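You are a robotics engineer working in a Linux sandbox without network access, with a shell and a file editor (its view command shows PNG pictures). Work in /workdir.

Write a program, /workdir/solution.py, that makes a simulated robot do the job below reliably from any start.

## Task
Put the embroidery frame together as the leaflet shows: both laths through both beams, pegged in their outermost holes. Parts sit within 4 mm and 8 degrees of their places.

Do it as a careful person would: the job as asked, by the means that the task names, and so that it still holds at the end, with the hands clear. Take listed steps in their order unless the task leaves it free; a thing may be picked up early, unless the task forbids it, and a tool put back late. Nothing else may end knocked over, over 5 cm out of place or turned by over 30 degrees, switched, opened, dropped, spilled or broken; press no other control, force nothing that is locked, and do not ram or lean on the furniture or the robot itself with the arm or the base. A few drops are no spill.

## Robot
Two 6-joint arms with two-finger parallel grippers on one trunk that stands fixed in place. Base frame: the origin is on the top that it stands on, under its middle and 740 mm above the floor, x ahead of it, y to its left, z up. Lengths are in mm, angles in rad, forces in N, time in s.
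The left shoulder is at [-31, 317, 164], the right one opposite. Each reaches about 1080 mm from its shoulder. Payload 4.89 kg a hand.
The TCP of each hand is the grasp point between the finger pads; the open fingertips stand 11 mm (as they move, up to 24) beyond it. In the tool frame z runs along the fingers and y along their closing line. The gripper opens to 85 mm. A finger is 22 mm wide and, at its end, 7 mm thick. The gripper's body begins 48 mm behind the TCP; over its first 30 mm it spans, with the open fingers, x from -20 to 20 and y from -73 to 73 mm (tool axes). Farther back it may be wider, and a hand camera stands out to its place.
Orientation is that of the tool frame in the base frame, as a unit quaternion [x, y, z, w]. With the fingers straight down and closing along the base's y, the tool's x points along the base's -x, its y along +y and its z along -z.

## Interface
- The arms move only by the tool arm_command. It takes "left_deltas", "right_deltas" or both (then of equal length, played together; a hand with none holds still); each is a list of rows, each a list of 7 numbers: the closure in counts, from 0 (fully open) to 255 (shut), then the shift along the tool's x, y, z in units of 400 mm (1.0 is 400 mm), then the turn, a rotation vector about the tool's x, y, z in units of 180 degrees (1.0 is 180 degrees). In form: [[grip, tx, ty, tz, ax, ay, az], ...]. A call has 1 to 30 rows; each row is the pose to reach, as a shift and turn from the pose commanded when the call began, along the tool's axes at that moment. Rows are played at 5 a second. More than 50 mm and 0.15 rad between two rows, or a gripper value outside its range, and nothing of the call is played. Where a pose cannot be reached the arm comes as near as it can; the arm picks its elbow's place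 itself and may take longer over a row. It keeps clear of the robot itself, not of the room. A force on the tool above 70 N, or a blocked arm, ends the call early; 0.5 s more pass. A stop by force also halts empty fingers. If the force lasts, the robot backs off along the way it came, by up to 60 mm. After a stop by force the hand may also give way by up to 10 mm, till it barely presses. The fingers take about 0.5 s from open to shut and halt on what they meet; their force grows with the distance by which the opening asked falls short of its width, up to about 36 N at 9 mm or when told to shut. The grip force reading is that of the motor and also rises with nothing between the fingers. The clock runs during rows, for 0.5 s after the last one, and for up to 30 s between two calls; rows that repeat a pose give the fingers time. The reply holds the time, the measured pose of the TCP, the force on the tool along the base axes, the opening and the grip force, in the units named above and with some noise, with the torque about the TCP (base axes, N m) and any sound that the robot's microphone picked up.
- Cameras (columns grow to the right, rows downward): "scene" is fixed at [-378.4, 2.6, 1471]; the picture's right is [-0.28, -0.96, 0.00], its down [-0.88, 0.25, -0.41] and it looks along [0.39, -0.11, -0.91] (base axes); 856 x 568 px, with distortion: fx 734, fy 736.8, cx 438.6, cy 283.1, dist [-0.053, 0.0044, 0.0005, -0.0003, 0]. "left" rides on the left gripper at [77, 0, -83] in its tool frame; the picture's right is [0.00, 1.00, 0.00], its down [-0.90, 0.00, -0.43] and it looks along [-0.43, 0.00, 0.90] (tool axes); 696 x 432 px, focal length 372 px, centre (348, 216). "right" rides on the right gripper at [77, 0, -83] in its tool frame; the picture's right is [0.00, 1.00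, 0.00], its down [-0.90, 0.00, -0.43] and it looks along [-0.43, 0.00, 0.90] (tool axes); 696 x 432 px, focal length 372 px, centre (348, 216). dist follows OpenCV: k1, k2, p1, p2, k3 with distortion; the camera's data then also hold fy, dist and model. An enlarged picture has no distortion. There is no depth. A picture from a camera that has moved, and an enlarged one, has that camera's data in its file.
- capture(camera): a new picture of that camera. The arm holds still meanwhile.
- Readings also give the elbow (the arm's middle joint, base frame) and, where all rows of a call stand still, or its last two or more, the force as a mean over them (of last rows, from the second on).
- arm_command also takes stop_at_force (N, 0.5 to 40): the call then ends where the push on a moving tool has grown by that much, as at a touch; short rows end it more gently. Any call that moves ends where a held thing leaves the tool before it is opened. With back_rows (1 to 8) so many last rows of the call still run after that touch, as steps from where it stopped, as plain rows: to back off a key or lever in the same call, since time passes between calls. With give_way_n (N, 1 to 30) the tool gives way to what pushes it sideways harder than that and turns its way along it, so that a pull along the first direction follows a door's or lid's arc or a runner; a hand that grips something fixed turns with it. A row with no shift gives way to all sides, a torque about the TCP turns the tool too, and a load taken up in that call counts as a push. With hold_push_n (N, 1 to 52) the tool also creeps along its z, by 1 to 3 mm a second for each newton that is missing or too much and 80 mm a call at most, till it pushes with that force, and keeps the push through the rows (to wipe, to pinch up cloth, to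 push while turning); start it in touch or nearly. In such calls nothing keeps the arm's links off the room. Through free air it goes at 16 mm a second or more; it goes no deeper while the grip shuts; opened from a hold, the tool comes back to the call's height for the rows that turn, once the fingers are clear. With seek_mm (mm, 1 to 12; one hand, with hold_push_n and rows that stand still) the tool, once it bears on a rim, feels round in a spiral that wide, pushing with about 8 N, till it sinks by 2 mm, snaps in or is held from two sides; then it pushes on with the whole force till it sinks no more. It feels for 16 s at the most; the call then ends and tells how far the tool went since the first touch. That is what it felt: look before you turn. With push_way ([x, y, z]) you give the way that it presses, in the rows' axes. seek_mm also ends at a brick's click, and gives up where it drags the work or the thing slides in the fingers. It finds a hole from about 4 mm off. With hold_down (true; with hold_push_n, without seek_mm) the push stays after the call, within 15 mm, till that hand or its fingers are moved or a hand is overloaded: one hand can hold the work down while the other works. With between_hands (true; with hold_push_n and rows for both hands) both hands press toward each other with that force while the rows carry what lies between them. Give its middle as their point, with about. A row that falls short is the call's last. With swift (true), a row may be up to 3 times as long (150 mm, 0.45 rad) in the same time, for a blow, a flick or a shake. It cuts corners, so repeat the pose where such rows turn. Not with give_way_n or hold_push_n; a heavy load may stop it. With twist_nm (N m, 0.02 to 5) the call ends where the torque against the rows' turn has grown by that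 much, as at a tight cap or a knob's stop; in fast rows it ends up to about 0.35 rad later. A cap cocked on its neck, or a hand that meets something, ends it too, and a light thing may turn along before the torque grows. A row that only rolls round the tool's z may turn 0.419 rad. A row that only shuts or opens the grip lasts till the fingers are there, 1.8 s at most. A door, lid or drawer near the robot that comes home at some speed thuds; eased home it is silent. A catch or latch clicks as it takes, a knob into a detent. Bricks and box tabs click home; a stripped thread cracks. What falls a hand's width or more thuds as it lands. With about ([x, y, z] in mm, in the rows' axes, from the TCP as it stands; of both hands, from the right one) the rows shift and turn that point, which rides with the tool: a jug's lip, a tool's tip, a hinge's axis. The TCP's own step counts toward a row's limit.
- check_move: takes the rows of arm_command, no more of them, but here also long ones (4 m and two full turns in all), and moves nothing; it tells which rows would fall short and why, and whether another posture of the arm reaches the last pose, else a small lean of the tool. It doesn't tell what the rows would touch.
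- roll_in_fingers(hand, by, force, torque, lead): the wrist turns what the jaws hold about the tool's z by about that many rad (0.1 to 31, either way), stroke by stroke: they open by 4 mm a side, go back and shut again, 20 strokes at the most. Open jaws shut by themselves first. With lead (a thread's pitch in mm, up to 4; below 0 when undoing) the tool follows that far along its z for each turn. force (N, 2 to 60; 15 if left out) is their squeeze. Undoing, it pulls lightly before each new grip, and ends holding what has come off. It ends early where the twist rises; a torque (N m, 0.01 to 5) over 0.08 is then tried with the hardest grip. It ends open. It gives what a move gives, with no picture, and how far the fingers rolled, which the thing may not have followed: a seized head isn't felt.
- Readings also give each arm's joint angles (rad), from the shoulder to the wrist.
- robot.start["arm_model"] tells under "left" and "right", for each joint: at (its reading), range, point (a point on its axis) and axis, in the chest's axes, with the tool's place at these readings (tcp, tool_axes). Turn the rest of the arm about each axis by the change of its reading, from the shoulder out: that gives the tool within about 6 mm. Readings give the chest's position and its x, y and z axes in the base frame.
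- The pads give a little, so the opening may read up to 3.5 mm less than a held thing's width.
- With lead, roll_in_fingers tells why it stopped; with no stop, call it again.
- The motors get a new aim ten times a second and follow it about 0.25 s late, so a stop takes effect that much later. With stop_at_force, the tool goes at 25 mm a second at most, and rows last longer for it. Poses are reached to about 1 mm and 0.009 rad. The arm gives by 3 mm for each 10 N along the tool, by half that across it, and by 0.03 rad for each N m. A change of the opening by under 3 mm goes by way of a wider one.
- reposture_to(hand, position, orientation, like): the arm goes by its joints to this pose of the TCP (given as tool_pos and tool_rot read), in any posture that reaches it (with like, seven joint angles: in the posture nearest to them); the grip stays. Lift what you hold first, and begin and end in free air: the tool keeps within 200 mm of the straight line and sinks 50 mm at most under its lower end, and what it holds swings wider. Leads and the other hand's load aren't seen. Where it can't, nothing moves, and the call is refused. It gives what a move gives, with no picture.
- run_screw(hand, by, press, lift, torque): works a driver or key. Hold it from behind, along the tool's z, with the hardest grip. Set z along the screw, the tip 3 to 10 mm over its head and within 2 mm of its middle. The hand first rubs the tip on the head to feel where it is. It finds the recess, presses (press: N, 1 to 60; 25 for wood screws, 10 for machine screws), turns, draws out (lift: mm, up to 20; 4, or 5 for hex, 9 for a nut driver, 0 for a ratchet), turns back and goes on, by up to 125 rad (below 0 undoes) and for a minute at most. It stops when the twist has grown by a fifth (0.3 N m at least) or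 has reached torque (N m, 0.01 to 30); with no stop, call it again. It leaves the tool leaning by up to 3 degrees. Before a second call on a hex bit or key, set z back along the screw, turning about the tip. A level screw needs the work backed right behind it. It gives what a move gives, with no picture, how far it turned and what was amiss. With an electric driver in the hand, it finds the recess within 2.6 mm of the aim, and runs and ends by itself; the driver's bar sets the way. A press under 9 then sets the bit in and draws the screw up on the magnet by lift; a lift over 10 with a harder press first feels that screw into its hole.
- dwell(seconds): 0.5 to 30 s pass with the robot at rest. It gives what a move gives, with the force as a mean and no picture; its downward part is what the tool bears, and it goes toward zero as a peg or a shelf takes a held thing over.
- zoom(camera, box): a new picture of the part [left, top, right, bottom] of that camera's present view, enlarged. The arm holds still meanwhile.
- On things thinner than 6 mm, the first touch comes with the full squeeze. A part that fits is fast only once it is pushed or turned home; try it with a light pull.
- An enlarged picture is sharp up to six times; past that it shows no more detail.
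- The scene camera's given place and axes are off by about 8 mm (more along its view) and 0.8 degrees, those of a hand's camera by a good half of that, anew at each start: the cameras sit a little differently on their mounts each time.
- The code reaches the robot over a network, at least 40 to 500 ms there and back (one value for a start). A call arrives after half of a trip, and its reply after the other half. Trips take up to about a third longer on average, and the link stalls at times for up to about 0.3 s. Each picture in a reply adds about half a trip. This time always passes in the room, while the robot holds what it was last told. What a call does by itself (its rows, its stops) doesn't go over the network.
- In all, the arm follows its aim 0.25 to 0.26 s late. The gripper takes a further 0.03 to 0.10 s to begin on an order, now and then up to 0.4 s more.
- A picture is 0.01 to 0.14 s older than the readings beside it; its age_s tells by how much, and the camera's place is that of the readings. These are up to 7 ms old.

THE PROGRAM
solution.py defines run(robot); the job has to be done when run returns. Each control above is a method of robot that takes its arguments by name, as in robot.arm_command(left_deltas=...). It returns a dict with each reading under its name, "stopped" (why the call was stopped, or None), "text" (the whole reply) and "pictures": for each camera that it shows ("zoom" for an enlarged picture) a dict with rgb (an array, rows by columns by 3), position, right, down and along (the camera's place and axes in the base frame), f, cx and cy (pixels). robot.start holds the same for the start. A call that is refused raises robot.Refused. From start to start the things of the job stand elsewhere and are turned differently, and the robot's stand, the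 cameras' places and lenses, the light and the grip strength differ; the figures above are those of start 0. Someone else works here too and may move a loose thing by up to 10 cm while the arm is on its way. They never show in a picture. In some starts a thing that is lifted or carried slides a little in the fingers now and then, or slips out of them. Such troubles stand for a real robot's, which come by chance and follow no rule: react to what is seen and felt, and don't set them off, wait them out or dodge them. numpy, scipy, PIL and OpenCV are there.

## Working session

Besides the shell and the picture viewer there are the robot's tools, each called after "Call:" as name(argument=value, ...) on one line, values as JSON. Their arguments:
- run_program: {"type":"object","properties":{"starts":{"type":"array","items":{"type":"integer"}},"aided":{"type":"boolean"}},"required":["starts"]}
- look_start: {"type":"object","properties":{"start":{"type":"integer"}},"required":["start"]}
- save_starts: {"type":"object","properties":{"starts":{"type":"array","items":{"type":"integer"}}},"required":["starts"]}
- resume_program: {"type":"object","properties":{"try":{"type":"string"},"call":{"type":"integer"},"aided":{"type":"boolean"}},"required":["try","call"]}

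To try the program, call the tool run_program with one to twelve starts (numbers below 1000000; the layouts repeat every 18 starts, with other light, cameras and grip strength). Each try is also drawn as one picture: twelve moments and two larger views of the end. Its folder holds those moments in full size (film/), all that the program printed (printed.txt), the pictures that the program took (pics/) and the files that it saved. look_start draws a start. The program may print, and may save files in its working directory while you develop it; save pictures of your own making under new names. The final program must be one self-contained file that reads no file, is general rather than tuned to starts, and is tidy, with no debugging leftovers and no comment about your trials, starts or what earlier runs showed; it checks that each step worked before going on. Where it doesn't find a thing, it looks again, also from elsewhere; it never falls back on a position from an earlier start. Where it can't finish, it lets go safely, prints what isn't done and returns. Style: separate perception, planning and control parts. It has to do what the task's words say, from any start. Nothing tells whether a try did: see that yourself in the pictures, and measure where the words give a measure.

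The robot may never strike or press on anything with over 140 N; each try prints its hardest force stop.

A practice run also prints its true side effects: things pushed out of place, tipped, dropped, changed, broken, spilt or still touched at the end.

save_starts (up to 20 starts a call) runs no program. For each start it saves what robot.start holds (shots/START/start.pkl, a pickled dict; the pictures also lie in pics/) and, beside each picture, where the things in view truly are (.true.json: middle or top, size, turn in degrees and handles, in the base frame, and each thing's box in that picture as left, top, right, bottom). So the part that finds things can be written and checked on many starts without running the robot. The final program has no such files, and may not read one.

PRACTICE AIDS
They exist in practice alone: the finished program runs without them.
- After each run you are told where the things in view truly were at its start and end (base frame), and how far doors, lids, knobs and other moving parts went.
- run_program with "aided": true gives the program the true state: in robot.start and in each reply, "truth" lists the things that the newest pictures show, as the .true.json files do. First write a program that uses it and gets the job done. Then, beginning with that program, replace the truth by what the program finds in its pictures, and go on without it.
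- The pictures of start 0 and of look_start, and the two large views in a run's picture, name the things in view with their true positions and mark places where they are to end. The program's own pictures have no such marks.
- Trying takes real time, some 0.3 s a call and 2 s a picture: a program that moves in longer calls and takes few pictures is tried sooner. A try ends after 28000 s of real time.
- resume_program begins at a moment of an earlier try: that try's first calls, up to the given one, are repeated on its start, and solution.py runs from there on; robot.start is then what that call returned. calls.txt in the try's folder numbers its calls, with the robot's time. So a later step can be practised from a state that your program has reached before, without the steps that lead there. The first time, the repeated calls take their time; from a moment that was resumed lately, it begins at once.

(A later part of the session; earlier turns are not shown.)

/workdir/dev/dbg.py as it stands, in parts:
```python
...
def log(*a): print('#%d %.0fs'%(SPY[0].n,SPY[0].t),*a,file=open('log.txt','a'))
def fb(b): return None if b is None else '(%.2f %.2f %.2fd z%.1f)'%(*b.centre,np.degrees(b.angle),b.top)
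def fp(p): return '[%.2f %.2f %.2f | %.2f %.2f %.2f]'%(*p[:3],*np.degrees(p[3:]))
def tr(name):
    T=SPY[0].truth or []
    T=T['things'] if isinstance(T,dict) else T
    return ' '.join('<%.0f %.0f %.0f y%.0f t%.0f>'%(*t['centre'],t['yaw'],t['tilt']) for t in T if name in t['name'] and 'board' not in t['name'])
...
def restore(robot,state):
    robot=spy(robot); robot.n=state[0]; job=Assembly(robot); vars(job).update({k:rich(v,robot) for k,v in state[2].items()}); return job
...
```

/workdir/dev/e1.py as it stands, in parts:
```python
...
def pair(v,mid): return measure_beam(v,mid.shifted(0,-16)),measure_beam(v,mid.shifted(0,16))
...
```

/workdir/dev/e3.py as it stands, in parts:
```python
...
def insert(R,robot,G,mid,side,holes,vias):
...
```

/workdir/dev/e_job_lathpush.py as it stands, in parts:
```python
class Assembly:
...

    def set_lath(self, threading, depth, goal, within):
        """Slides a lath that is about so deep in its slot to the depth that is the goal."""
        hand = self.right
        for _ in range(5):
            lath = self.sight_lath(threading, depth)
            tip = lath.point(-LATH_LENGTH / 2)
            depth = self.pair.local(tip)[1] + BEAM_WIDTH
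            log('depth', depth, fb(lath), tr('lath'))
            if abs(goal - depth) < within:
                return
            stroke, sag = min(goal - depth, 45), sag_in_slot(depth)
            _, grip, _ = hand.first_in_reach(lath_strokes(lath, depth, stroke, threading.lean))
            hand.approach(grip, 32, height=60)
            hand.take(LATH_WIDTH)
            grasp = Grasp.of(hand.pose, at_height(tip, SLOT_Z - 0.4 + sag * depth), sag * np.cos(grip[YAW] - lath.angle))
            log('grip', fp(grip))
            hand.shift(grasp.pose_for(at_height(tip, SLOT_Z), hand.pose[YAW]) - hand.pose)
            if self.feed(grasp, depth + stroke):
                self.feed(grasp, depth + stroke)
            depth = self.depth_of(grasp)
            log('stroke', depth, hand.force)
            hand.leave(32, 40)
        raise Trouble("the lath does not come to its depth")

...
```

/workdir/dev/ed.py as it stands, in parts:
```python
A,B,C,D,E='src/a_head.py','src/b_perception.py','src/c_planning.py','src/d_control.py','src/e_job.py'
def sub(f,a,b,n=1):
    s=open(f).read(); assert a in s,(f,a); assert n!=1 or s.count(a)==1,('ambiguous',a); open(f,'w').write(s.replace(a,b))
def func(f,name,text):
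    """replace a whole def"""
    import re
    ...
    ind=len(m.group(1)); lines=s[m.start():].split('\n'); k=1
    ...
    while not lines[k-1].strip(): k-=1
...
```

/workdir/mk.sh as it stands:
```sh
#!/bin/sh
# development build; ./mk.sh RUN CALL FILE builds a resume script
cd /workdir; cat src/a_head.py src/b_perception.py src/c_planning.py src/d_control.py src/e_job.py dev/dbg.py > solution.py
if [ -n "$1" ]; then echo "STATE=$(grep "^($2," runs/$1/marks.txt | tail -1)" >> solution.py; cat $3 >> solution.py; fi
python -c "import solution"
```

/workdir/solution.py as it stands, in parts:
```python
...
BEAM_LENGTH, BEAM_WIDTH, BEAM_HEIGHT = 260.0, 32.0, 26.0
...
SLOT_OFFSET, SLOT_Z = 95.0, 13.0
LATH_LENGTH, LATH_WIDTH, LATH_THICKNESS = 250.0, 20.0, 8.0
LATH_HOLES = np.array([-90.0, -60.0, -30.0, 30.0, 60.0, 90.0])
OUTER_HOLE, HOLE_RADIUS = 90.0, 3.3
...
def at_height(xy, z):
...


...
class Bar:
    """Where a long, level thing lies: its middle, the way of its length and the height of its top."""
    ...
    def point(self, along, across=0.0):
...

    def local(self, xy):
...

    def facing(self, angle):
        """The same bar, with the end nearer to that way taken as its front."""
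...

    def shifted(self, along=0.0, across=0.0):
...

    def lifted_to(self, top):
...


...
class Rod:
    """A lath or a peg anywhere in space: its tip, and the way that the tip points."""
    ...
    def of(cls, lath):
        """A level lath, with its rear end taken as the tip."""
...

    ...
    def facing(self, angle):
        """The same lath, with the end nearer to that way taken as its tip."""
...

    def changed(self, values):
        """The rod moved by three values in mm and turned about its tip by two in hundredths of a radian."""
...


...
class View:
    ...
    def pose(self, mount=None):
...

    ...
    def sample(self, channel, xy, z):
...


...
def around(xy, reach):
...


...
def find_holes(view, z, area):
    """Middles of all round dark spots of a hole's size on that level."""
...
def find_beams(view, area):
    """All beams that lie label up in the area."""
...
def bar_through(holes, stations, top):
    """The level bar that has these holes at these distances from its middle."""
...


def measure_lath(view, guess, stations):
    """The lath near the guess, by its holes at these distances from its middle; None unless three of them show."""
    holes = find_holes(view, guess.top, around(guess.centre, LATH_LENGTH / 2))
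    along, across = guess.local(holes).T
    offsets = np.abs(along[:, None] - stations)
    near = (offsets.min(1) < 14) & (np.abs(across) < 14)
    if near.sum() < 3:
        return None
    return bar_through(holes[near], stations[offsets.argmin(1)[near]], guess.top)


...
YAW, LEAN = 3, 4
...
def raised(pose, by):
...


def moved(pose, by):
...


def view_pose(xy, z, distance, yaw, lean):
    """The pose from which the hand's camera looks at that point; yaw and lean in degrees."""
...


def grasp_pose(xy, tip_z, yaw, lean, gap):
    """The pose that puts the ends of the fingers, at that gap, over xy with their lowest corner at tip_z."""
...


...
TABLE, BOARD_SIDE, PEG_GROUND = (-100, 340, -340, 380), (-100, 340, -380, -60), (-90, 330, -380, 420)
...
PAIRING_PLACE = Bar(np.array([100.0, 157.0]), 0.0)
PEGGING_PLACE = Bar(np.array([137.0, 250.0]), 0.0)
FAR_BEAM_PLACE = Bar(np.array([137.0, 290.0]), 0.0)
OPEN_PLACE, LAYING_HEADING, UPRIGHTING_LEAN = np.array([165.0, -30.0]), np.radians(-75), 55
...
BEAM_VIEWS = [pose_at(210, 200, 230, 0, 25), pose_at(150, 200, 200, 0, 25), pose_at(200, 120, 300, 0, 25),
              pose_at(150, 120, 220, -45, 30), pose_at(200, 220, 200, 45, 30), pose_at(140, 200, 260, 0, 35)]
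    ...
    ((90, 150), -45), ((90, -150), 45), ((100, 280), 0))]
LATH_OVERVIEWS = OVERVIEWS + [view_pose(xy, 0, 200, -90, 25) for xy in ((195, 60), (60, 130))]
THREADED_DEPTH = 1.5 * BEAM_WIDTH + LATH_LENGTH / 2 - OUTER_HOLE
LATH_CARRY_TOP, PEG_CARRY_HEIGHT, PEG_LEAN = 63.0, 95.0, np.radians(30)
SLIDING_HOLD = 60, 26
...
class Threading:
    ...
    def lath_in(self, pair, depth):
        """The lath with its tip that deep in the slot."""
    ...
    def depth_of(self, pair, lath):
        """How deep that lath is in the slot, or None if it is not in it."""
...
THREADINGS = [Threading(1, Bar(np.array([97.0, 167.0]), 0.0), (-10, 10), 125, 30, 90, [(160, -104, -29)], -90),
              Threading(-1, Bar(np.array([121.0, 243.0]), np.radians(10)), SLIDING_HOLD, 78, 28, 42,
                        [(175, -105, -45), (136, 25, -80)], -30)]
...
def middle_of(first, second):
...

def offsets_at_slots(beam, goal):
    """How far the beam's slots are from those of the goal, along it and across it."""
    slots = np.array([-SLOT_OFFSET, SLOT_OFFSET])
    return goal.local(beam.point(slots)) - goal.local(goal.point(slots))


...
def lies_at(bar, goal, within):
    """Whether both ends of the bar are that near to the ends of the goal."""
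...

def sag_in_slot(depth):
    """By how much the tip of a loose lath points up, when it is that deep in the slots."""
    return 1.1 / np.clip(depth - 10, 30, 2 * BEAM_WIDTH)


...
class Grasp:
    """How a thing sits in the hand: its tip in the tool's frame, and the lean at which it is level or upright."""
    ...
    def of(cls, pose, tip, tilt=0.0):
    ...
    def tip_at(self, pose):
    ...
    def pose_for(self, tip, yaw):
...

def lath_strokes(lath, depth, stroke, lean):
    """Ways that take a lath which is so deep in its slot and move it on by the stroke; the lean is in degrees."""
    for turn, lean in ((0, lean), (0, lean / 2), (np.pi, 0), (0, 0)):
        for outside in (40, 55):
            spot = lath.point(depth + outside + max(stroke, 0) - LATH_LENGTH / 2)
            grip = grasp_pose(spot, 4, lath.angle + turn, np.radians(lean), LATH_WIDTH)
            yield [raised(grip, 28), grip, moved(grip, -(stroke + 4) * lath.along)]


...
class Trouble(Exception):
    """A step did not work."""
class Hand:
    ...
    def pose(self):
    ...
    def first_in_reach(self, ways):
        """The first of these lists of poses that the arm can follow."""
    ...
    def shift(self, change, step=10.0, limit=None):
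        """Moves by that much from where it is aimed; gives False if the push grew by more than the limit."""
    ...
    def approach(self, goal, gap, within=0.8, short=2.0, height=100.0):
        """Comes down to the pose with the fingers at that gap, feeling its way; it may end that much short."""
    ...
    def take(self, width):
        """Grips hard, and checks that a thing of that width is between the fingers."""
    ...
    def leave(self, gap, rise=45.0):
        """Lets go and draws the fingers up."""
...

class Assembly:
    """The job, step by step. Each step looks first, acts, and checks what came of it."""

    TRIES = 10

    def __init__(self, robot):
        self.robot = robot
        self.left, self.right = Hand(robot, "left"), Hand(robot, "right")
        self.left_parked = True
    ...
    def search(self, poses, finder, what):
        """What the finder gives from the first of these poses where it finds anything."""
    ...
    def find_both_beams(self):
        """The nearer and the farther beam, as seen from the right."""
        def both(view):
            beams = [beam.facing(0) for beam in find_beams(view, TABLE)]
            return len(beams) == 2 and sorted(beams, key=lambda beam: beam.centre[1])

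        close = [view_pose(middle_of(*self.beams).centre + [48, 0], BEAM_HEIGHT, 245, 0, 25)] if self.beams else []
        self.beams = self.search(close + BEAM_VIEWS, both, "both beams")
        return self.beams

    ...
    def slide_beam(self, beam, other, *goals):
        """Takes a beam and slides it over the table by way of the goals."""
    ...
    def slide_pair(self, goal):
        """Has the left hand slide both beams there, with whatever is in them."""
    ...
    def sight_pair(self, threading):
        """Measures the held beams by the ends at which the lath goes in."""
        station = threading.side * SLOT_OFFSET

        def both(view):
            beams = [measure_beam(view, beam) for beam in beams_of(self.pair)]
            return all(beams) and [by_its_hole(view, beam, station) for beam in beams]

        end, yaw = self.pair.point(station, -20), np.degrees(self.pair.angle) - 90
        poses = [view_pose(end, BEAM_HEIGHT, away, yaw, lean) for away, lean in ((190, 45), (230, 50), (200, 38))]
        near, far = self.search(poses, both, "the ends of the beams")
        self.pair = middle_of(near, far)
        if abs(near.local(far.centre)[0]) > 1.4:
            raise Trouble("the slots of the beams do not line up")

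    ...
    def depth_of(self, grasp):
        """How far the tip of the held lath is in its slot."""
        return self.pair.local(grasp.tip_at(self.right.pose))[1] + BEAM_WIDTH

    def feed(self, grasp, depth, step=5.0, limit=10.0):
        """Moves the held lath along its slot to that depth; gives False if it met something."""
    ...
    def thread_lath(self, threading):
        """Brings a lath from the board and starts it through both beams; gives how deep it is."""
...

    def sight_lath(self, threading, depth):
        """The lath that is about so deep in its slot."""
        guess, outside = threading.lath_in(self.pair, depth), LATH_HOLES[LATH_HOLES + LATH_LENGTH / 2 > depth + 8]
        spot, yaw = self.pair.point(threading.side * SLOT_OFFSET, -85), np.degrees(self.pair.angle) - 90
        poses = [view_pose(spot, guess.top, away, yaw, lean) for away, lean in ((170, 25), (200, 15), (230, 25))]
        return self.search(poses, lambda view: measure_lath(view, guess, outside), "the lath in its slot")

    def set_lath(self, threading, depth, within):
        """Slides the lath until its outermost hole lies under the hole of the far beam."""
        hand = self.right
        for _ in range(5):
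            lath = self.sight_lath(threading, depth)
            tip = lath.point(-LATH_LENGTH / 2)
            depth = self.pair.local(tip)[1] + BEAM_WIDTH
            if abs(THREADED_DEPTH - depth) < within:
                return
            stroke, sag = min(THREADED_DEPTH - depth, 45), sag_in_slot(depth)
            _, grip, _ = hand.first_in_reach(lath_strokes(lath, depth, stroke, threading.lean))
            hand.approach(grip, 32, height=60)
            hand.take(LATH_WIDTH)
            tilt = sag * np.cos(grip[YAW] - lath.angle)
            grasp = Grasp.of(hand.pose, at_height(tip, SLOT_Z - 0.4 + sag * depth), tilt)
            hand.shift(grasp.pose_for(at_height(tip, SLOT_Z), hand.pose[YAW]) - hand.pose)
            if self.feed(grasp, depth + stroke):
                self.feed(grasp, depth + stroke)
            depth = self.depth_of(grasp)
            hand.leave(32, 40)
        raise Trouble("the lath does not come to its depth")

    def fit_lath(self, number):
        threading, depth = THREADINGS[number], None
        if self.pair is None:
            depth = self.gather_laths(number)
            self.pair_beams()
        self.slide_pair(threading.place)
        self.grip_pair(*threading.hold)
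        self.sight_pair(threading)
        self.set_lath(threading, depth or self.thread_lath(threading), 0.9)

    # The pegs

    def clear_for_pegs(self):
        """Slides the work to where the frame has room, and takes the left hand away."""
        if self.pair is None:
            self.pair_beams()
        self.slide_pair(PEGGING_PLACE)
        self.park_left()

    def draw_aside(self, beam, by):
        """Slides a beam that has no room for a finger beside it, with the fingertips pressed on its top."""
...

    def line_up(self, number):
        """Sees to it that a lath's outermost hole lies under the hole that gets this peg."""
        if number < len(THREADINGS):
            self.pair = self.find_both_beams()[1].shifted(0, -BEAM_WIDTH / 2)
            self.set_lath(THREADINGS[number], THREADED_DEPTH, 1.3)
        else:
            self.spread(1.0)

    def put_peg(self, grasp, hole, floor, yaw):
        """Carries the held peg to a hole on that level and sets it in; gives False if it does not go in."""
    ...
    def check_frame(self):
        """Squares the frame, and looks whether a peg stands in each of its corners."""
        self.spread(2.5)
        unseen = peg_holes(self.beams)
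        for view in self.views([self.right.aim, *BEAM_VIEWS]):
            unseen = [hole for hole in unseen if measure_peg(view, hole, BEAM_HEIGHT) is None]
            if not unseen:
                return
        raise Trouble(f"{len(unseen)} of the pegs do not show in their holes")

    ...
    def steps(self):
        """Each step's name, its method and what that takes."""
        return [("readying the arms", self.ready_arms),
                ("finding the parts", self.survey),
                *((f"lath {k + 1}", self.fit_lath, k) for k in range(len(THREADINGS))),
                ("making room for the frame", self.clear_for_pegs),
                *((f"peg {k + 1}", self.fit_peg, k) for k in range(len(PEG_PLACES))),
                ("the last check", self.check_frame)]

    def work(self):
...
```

View /workdir/dev/m1.png

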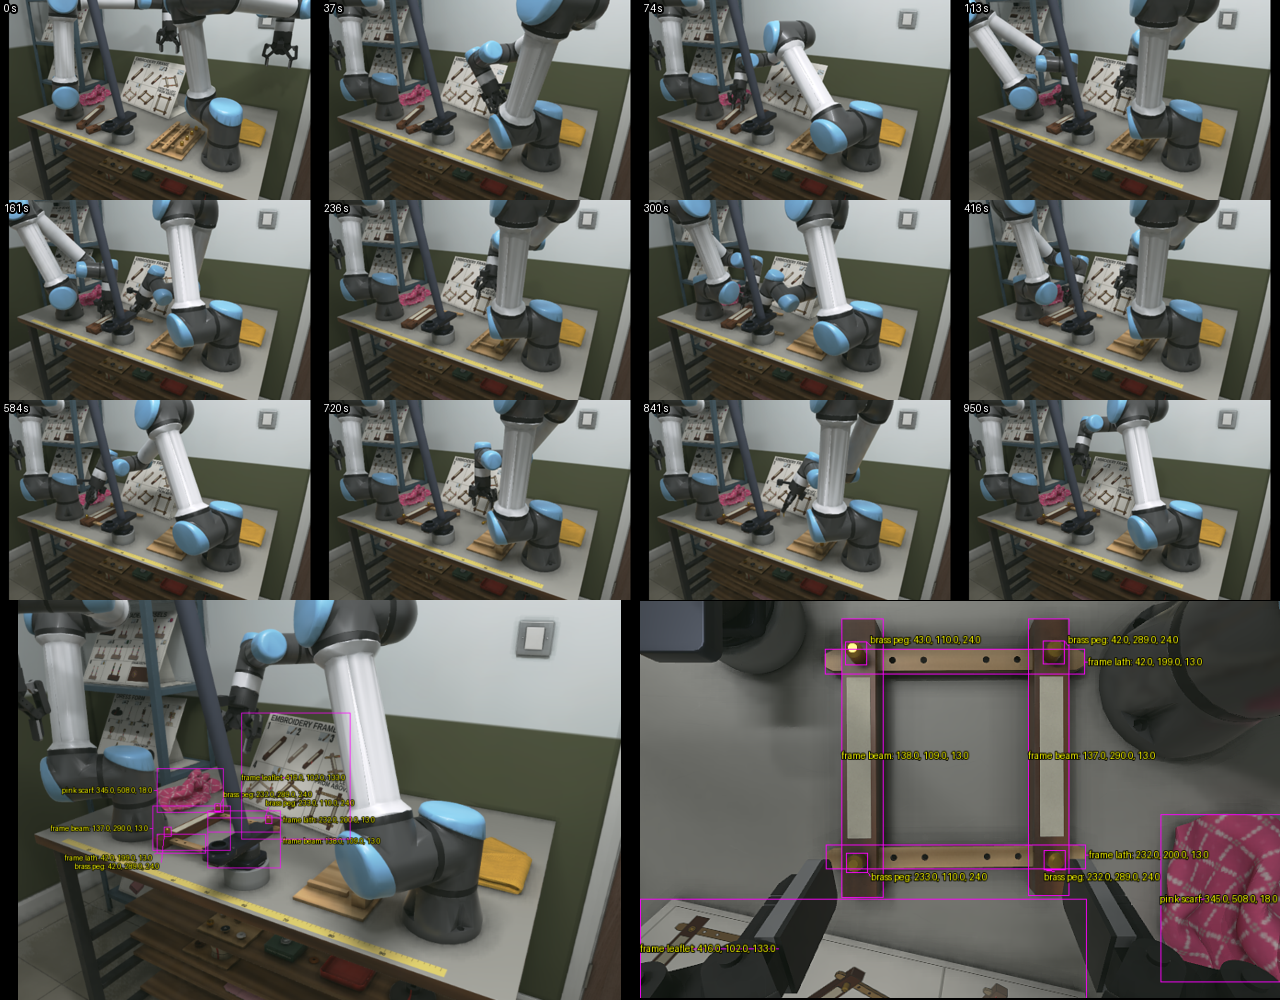

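```bash
cd /workdir; python - <<'E'
import sys; sys.path.insert(0,'dev')
from ed import *
func(B,'measure_lath','''
def measure_lath(view, guess, beams):
    """The lath near the guess, by those of its holes that lie clear of the beams; None unless three of them show."""
    holes = find_holes(view, guess.top, around(guess.centre, LATH_LENGTH / 2))
    along, across = guess.local(holes).T
    offsets = np.abs(along[:, None] - LATH_HOLES)
    clear = np.all([np.abs(beam.local(holes)[:, 1]) > BEAM_WIDTH / 2 + 2 for beam in beams], 0)
    near = clear & (offsets.min(1) < 14) & (np.abs(across) < 14)
    if near.sum() < 3:
        return None
    return bar_through(holes[near], LATH_HOLES[offsets.argmin(1)[near]], guess.top)


def by_its_end(view, guess):
    """The lath placed by where its colour gives way to the table's, near the front end of the guess; or None."""
    shifts = np.arange(-45.0, 46)
    strip = [view.sample(view.red, guess.point(LATH_LENGTH / 2 + shifts, across), guess.top) for across in (-3, 0, 3)]
    colour = ndimage.median_filter(np.nan_to_num(np.mean(strip, 0), nan=1.0), 15, mode="nearest")
    fall = colour[:-8] - colour[8:]
    return guess.shifted(shifts[4 + np.argmax(fall)]) if fall.max() > 0.1 else None
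''')
sub(C,'''PEGGING_PLACE = Bar(np.array([137.0, 250.0]), 0.0)
''','''SPREADING_PLACE = Bar(np.array([137.0, 250.0]), 0.0)
''')
sub(C,'''THREADED_DEPTH = 1.5 * BEAM_WIDTH + LATH_LENGTH / 2 - OUTER_HOLE
''','''# A lath's depth counts from where it enters the beams while they lie side by side, and stays tied to the far beam.
HOME_DEPTH = 1.5 * BEAM_WIDTH + LATH_LENGTH / 2 - OUTER_HOLE
THREADED_DEPTH, LEAST_DEPTH = HOME_DEPTH - 6, BEAM_WIDTH + 18
''')
func(C,'sag_in_slot','''
def pair_of(far):
    """Where both beams would lie side by side."""
    return far.shifted(0, -BEAM_WIDTH / 2)


def depth_in(pair, tip):
    return pair.local(tip)[1] + BEAM_WIDTH


def station_of(beam, lath):
    """How far from its middle a lath passes through the middle of a beam."""
    return beam.local(lath.centre)[1] / -(lath.along @ beam.across)


def resting_lath(lath, beams):
    """How a loose lath lies in its slots: with its tip up while its middle is outside them."""
    near, far = (station_of(beam, lath) + LATH_LENGTH / 2 for beam in beams)
    inside = near + BEAM_WIDTH / 2
    rise = 1.1 / np.clip(inside - 10, 30, near - far + BEAM_WIDTH) if inside < LATH_LENGTH / 2 else 0.0
    return Rod.of(lath.lifted_to(SLOT_Z + LATH_THICKNESS / 2 - 0.4 + rise * inside)).changed([0, 0, 0, 0, 100 * rise])
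''')
func(C,'lath_strokes','''
def lath_strokes(lath, beams, stroke, lean):
    """Ways that take a lath between the beams or before them and move it on by the stroke; the lean is in degrees."""
    near, far = (station_of(beam, lath) for beam in beams)
    stations = [near + BEAM_WIDTH / 2 + room + max(stroke, 0) for room in (28, 42, 56)]
    if near - far > BEAM_WIDTH + 56 + abs(stroke):
        stations = [(near + far + stroke) / 2 - 3]
    for turn, lean in ((0, lean), (0, lean / 2), (np.pi, 0), (0, 0)):
        for station in stations:
            grip = grasp_pose(lath.point(station), 4, lath.angle + turn, np.radians(lean), LATH_WIDTH)
            yield [raised(grip, 28), grip, moved(grip, -(stroke + 4) * lath.along)]
''')
sub(E,'''        self.pair = middle_of(near, far)
        if abs(''','''        self.pair, self.beams = middle_of(near, far), [near, far]
        if abs(''')
sub(E,'''        return self.pair.local(grasp.tip_at(self.right.pose))[1] + BEAM_WIDTH
''','''        return depth_in(self.pair, grasp.tip_at(self.right.pose))
''')
func(E,'sight_lath','''
    def sight_lath(self, threading, depth):
        """The lath that is about so deep in its slot."""
        guess = threading.lath_in(self.pair, depth)
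        spot, yaw = self.pair.point(threading.side * SLOT_OFFSET, -85), np.degrees(self.pair.angle) - 90
        poses = [view_pose(spot, guess.top, away, yaw, lean) for away, lean in ((170, 25), (200, 15), (230, 25))]
        return self.search(poses, lambda view: measure_lath(view, guess, self.beams), "the lath in its slot")

    def slide_lath(self, threading, lath, goal):
        """Takes a lath that lies in its slots and slides it toward that depth; gives how deep it is then."""
        hand, loose = self.right, resting_lath(lath, self.beams)
        depth = depth_in(self.pair, loose.tip)
        stroke = min(goal - depth, 45)
        _, grip, _ = hand.first_in_reach(lath_strokes(lath, self.beams, stroke, threading.lean))
        hand.approach(grip, 32, height=60)
        hand.take(LATH_WIDTH)
        grasp = Grasp.of(hand.pose, loose.tip, loose.rise * np.cos(grip[YAW] - lath.angle))
        log('grip', fp(grip))
        hand.shift(grasp.pose_for(at_height(loose.tip[:2], SLOT_Z), hand.pose[YAW]) - hand.pose)
        if self.feed(grasp, depth + stroke):
            self.feed(grasp, depth + stroke)
        depth = self.depth_of(grasp)
        log('stroke', depth, hand.force)
        hand.leave(32, 40)
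        return depth
''')
func(E,'set_lath','''
    def set_lath(self, threading, depth, goal, within):
        """Brings a lath that is about so deep to the depth of the goal."""
        for _ in range(5):
            lath = self.sight_lath(threading, depth)
            log('depth', depth_in(self.pair, Rod.of(lath).tip), fb(lath), tr('lath'))
            if abs(goal - depth_in(self.pair, Rod.of(lath).tip)) < within:
                return
            depth = self.slide_lath(threading, lath, goal)
        raise Trouble("the lath does not come to its depth")
''')
sub(E,"self.set_lath(threading, depth or self.thread_lath(threading), 0.9)","self.set_lath(threading, depth or self.thread_lath(threading), THREADED_DEPTH, 2.0)")
sub(E,'''    # The pegs

    def clear_for_pegs(self):''','''    # Drawing the frame out

    def make_room(self):''')
sub(E,"self.slide_pair(PEGGING_PLACE)","self.slide_pair(SPREADING_PLACE)")
func(E,'spread','''
    def sight_frame(self):
        """Measures both beams; gives the laths that pass through them."""
        def laths_in(view):
            beams = both_beams(view)
            guesses = beams and [by_its_end(view, way.lath_in(pair_of(beams[1]), THREADED_DEPTH - 10))
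                                 for way in THREADINGS]
            laths = beams and all(guesses) and [measure_lath(view, guess, beams) for guess in guesses]
            return laths and all(laths) and (beams, laths)

        self.beams, laths = self.search(FRAME_VIEWS, laths_in, "the laths in both beams")
        self.pair = pair_of(self.beams[1])
        log('frame', *map(fb, self.beams), 'rel', self.beams[1].local(self.beams[0].centre), np.array([depth_in(self.pair, Rod.of(lath).tip) for lath in laths]), tr('beam'), tr('lath'))
        return laths

    def spread(self):
        """Draws the beams apart and pushes the laths home.

        The loose laths go along with the near beam, so it moves only as far at a time as they stay in the far one.
        """
        for _ in range(40):
            laths = self.sight_frame()
            near, far = self.beams
            depths = np.array([depth_in(self.pair, Rod.of(lath).tip) for lath in laths])
            apart, leeway = -far.local(near.centre)[1], depths.min() - LEAST_DEPTH
            goal = HOME_DEPTH if apart > 2 * OUTER_HOLE - 4 else THREADED_DEPTH
            worst = np.argmax(np.abs(depths - goal))
            if abs(depths[worst] - goal) > 2.5:
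                self.slide_lath(THREADINGS[worst], laths[worst], goal)
            elif is_square(near, far, 2.5):
                return
            elif apart < BEAM_WIDTH + 20:
                self.draw_aside(far, min(leeway, BEAM_WIDTH + 26 - apart))
            elif apart < 150 and not lies_at(far, FAR_BEAM_PLACE, 6):
                self.slide_beam(far, near, FAR_BEAM_PLACE)
            else:
                self.slide_near_beam(min(apart + leeway, 2 * OUTER_HOLE))
        raise Trouble("the beams do not come apart to the outermost holes")

    def slide_near_beam(self, distance):
        """Sets the near beam square to the far one and slides it to that distance."""
        near, far = self.beams
        self.slide_beam(near, far, far.shifted(0, far.local(near.centre)[1]), far.shifted(0, -distance))

    def square_up(self, within):
        """Sees to it that the near beam lies over the outermost holes of the pegged laths."""
        for _ in range(8):
            if is_square(*self.find_both_beams(), within):
                return
            self.slide_near_beam(2 * OUTER_HOLE)
        raise Trouble("the near beam does not come to the outermost holes")

    # The pegs
''')
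func(E,'line_up','''
    def line_up(self, number):
        """Sees to it that a lath's outermost hole lies under the hole that gets this peg."""
        if number < len(THREADINGS):
            self.pair = pair_of(self.find_both_beams()[1])
            self.set_lath(THREADINGS[number], HOME_DEPTH, HOME_DEPTH, 1.3)
        else:
            self.square_up(1.0)
''')
sub(E,"self.spread(2.5)","self.square_up(2.5)")
sub(E,'''                ("making room for the frame", self.clear_for_pegs),
''','''                ("making room for the frame", self.make_room),
                ("drawing the beams apart", self.spread),
''')
sub(E,'''        def both(view):
            beams = [beam.facing(0) for beam in find_beams(view, TABLE)]
            return len(beams) == 2 and sorted(beams, key=lambda beam: beam.centre[1])

''','')
sub(E,'''        """The nearer and the farther beam, as seen from the right."""
        close''','''        close''')
sub(E,'self.search(close + BEAM_VIEWS, both, "both beams")','self.search(close + BEAM_VIEWS, both_beams, "both beams")')
sub(E,'''class Assembly:''','''def both_beams(view):
    """The nearer and the farther beam, as seen from the right; None unless both show."""
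    beams = [beam.facing(0) for beam in find_beams(view, TABLE)]
    return sorted(beams, key=lambda beam: beam.centre[1]) if len(beams) == 2 else None


class Assembly:''')
func(C,'offsets_at_slots','''
def is_square(near, far, within):
    """Whether the near beam's slots lie that near to the outermost holes of laths that are home in the far beam."""
    slots, goal = np.array([-SLOT_OFFSET, SLOT_OFFSET]), far.shifted(0, -2 * OUTER_HOLE)
    offsets = goal.local(near.point(slots)) - goal.local(goal.point(slots))
    return (np.abs(offsets) < [max(1.8, within), within]).all()
''')
sub(C,'''LATH_OVERVIEWS =''','''FRAME_VIEWS = [view_pose(xy, 0, away, yaw, 25) for xy, away, yaw in (
    ((185, 180), 300, 0), ((137, 160), 300, -90), ((170, 170), 340, -20), ((190, 200), 270, 0), ((150, 130), 340, -70))]
LATH_OVERVIEWS =''')
E
grep -n "MARK 5" runs/049_start{8,10,18,27}/printed.txt; cat > dev/r.py <<'E'
def run(robot): restore(robot,STATE).work(STATE[1])
E
./mk.sh 049_start10 $(grep "MARK 5" runs/049_start10/printed.txt | sed 's/#\([0-9]*\).*/\1/') dev/r.py; tail -2 solution.py | cut -c1-100
```

```text
runs/049_start8/printed.txt:30:#162 275s MARK 5
runs/049_start10/printed.txt:27:#132 242s MARK 5
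runs/049_start18/printed.txt:31:#186 294s MARK 5
runs/049_start27/printed.txt:27:#144 312s MARK 5
STATE=(132, 5, {'left': ('Hand', {'name': 'left', 'camera': None, 'grip': 0, 'aim': ('A', [-300.12, 
def run(robot): restore(robot,STATE).work(STATE[1])
```

```bash
cd /workdir && ls && ls dev src && wc -l src/*.py && ls runs | tail -20
```

```text
dev
mk.sh
pics
runs
shots
solution.py
src
start0
summ.py
dev:
c2.py
col2.py
collect.py
dbg.py
ds.py
e1.py
e1r.py
e2.py
e3.py
e4.py
e_job_lathpush.py
ed.py
final.py
final_v1.py
force.py
leaf.png
lib0.py
m1.png
map.png
map.py
meas.py
mont.py
off.py
pegdrop.py
r.py
r3.py
rolltest.py
s.sh
short.py
sol_old.py
src_v1
t1.py
t_cal.py
t_peg.py
t_perc.py
v1
watch.py
x.py

src:
a_head.py
b_perception.py
c_planning.py
d_control.py
e_job.py
  123 src/a_head.py
  438 src/b_perception.py
  400 src/c_planning.py
  162 src/d_control.py
  525 src/e_job.py
 1648 total
050_start12
050_start14
050_start16
050_start17
050_start18
050_start22
050_start25
050_start27
050_start3
050_start8
051_start100
051_start101
051_start102
051_start103
051_start104
051_start105
051_start106
051_start107
051_start113
051_start114
```

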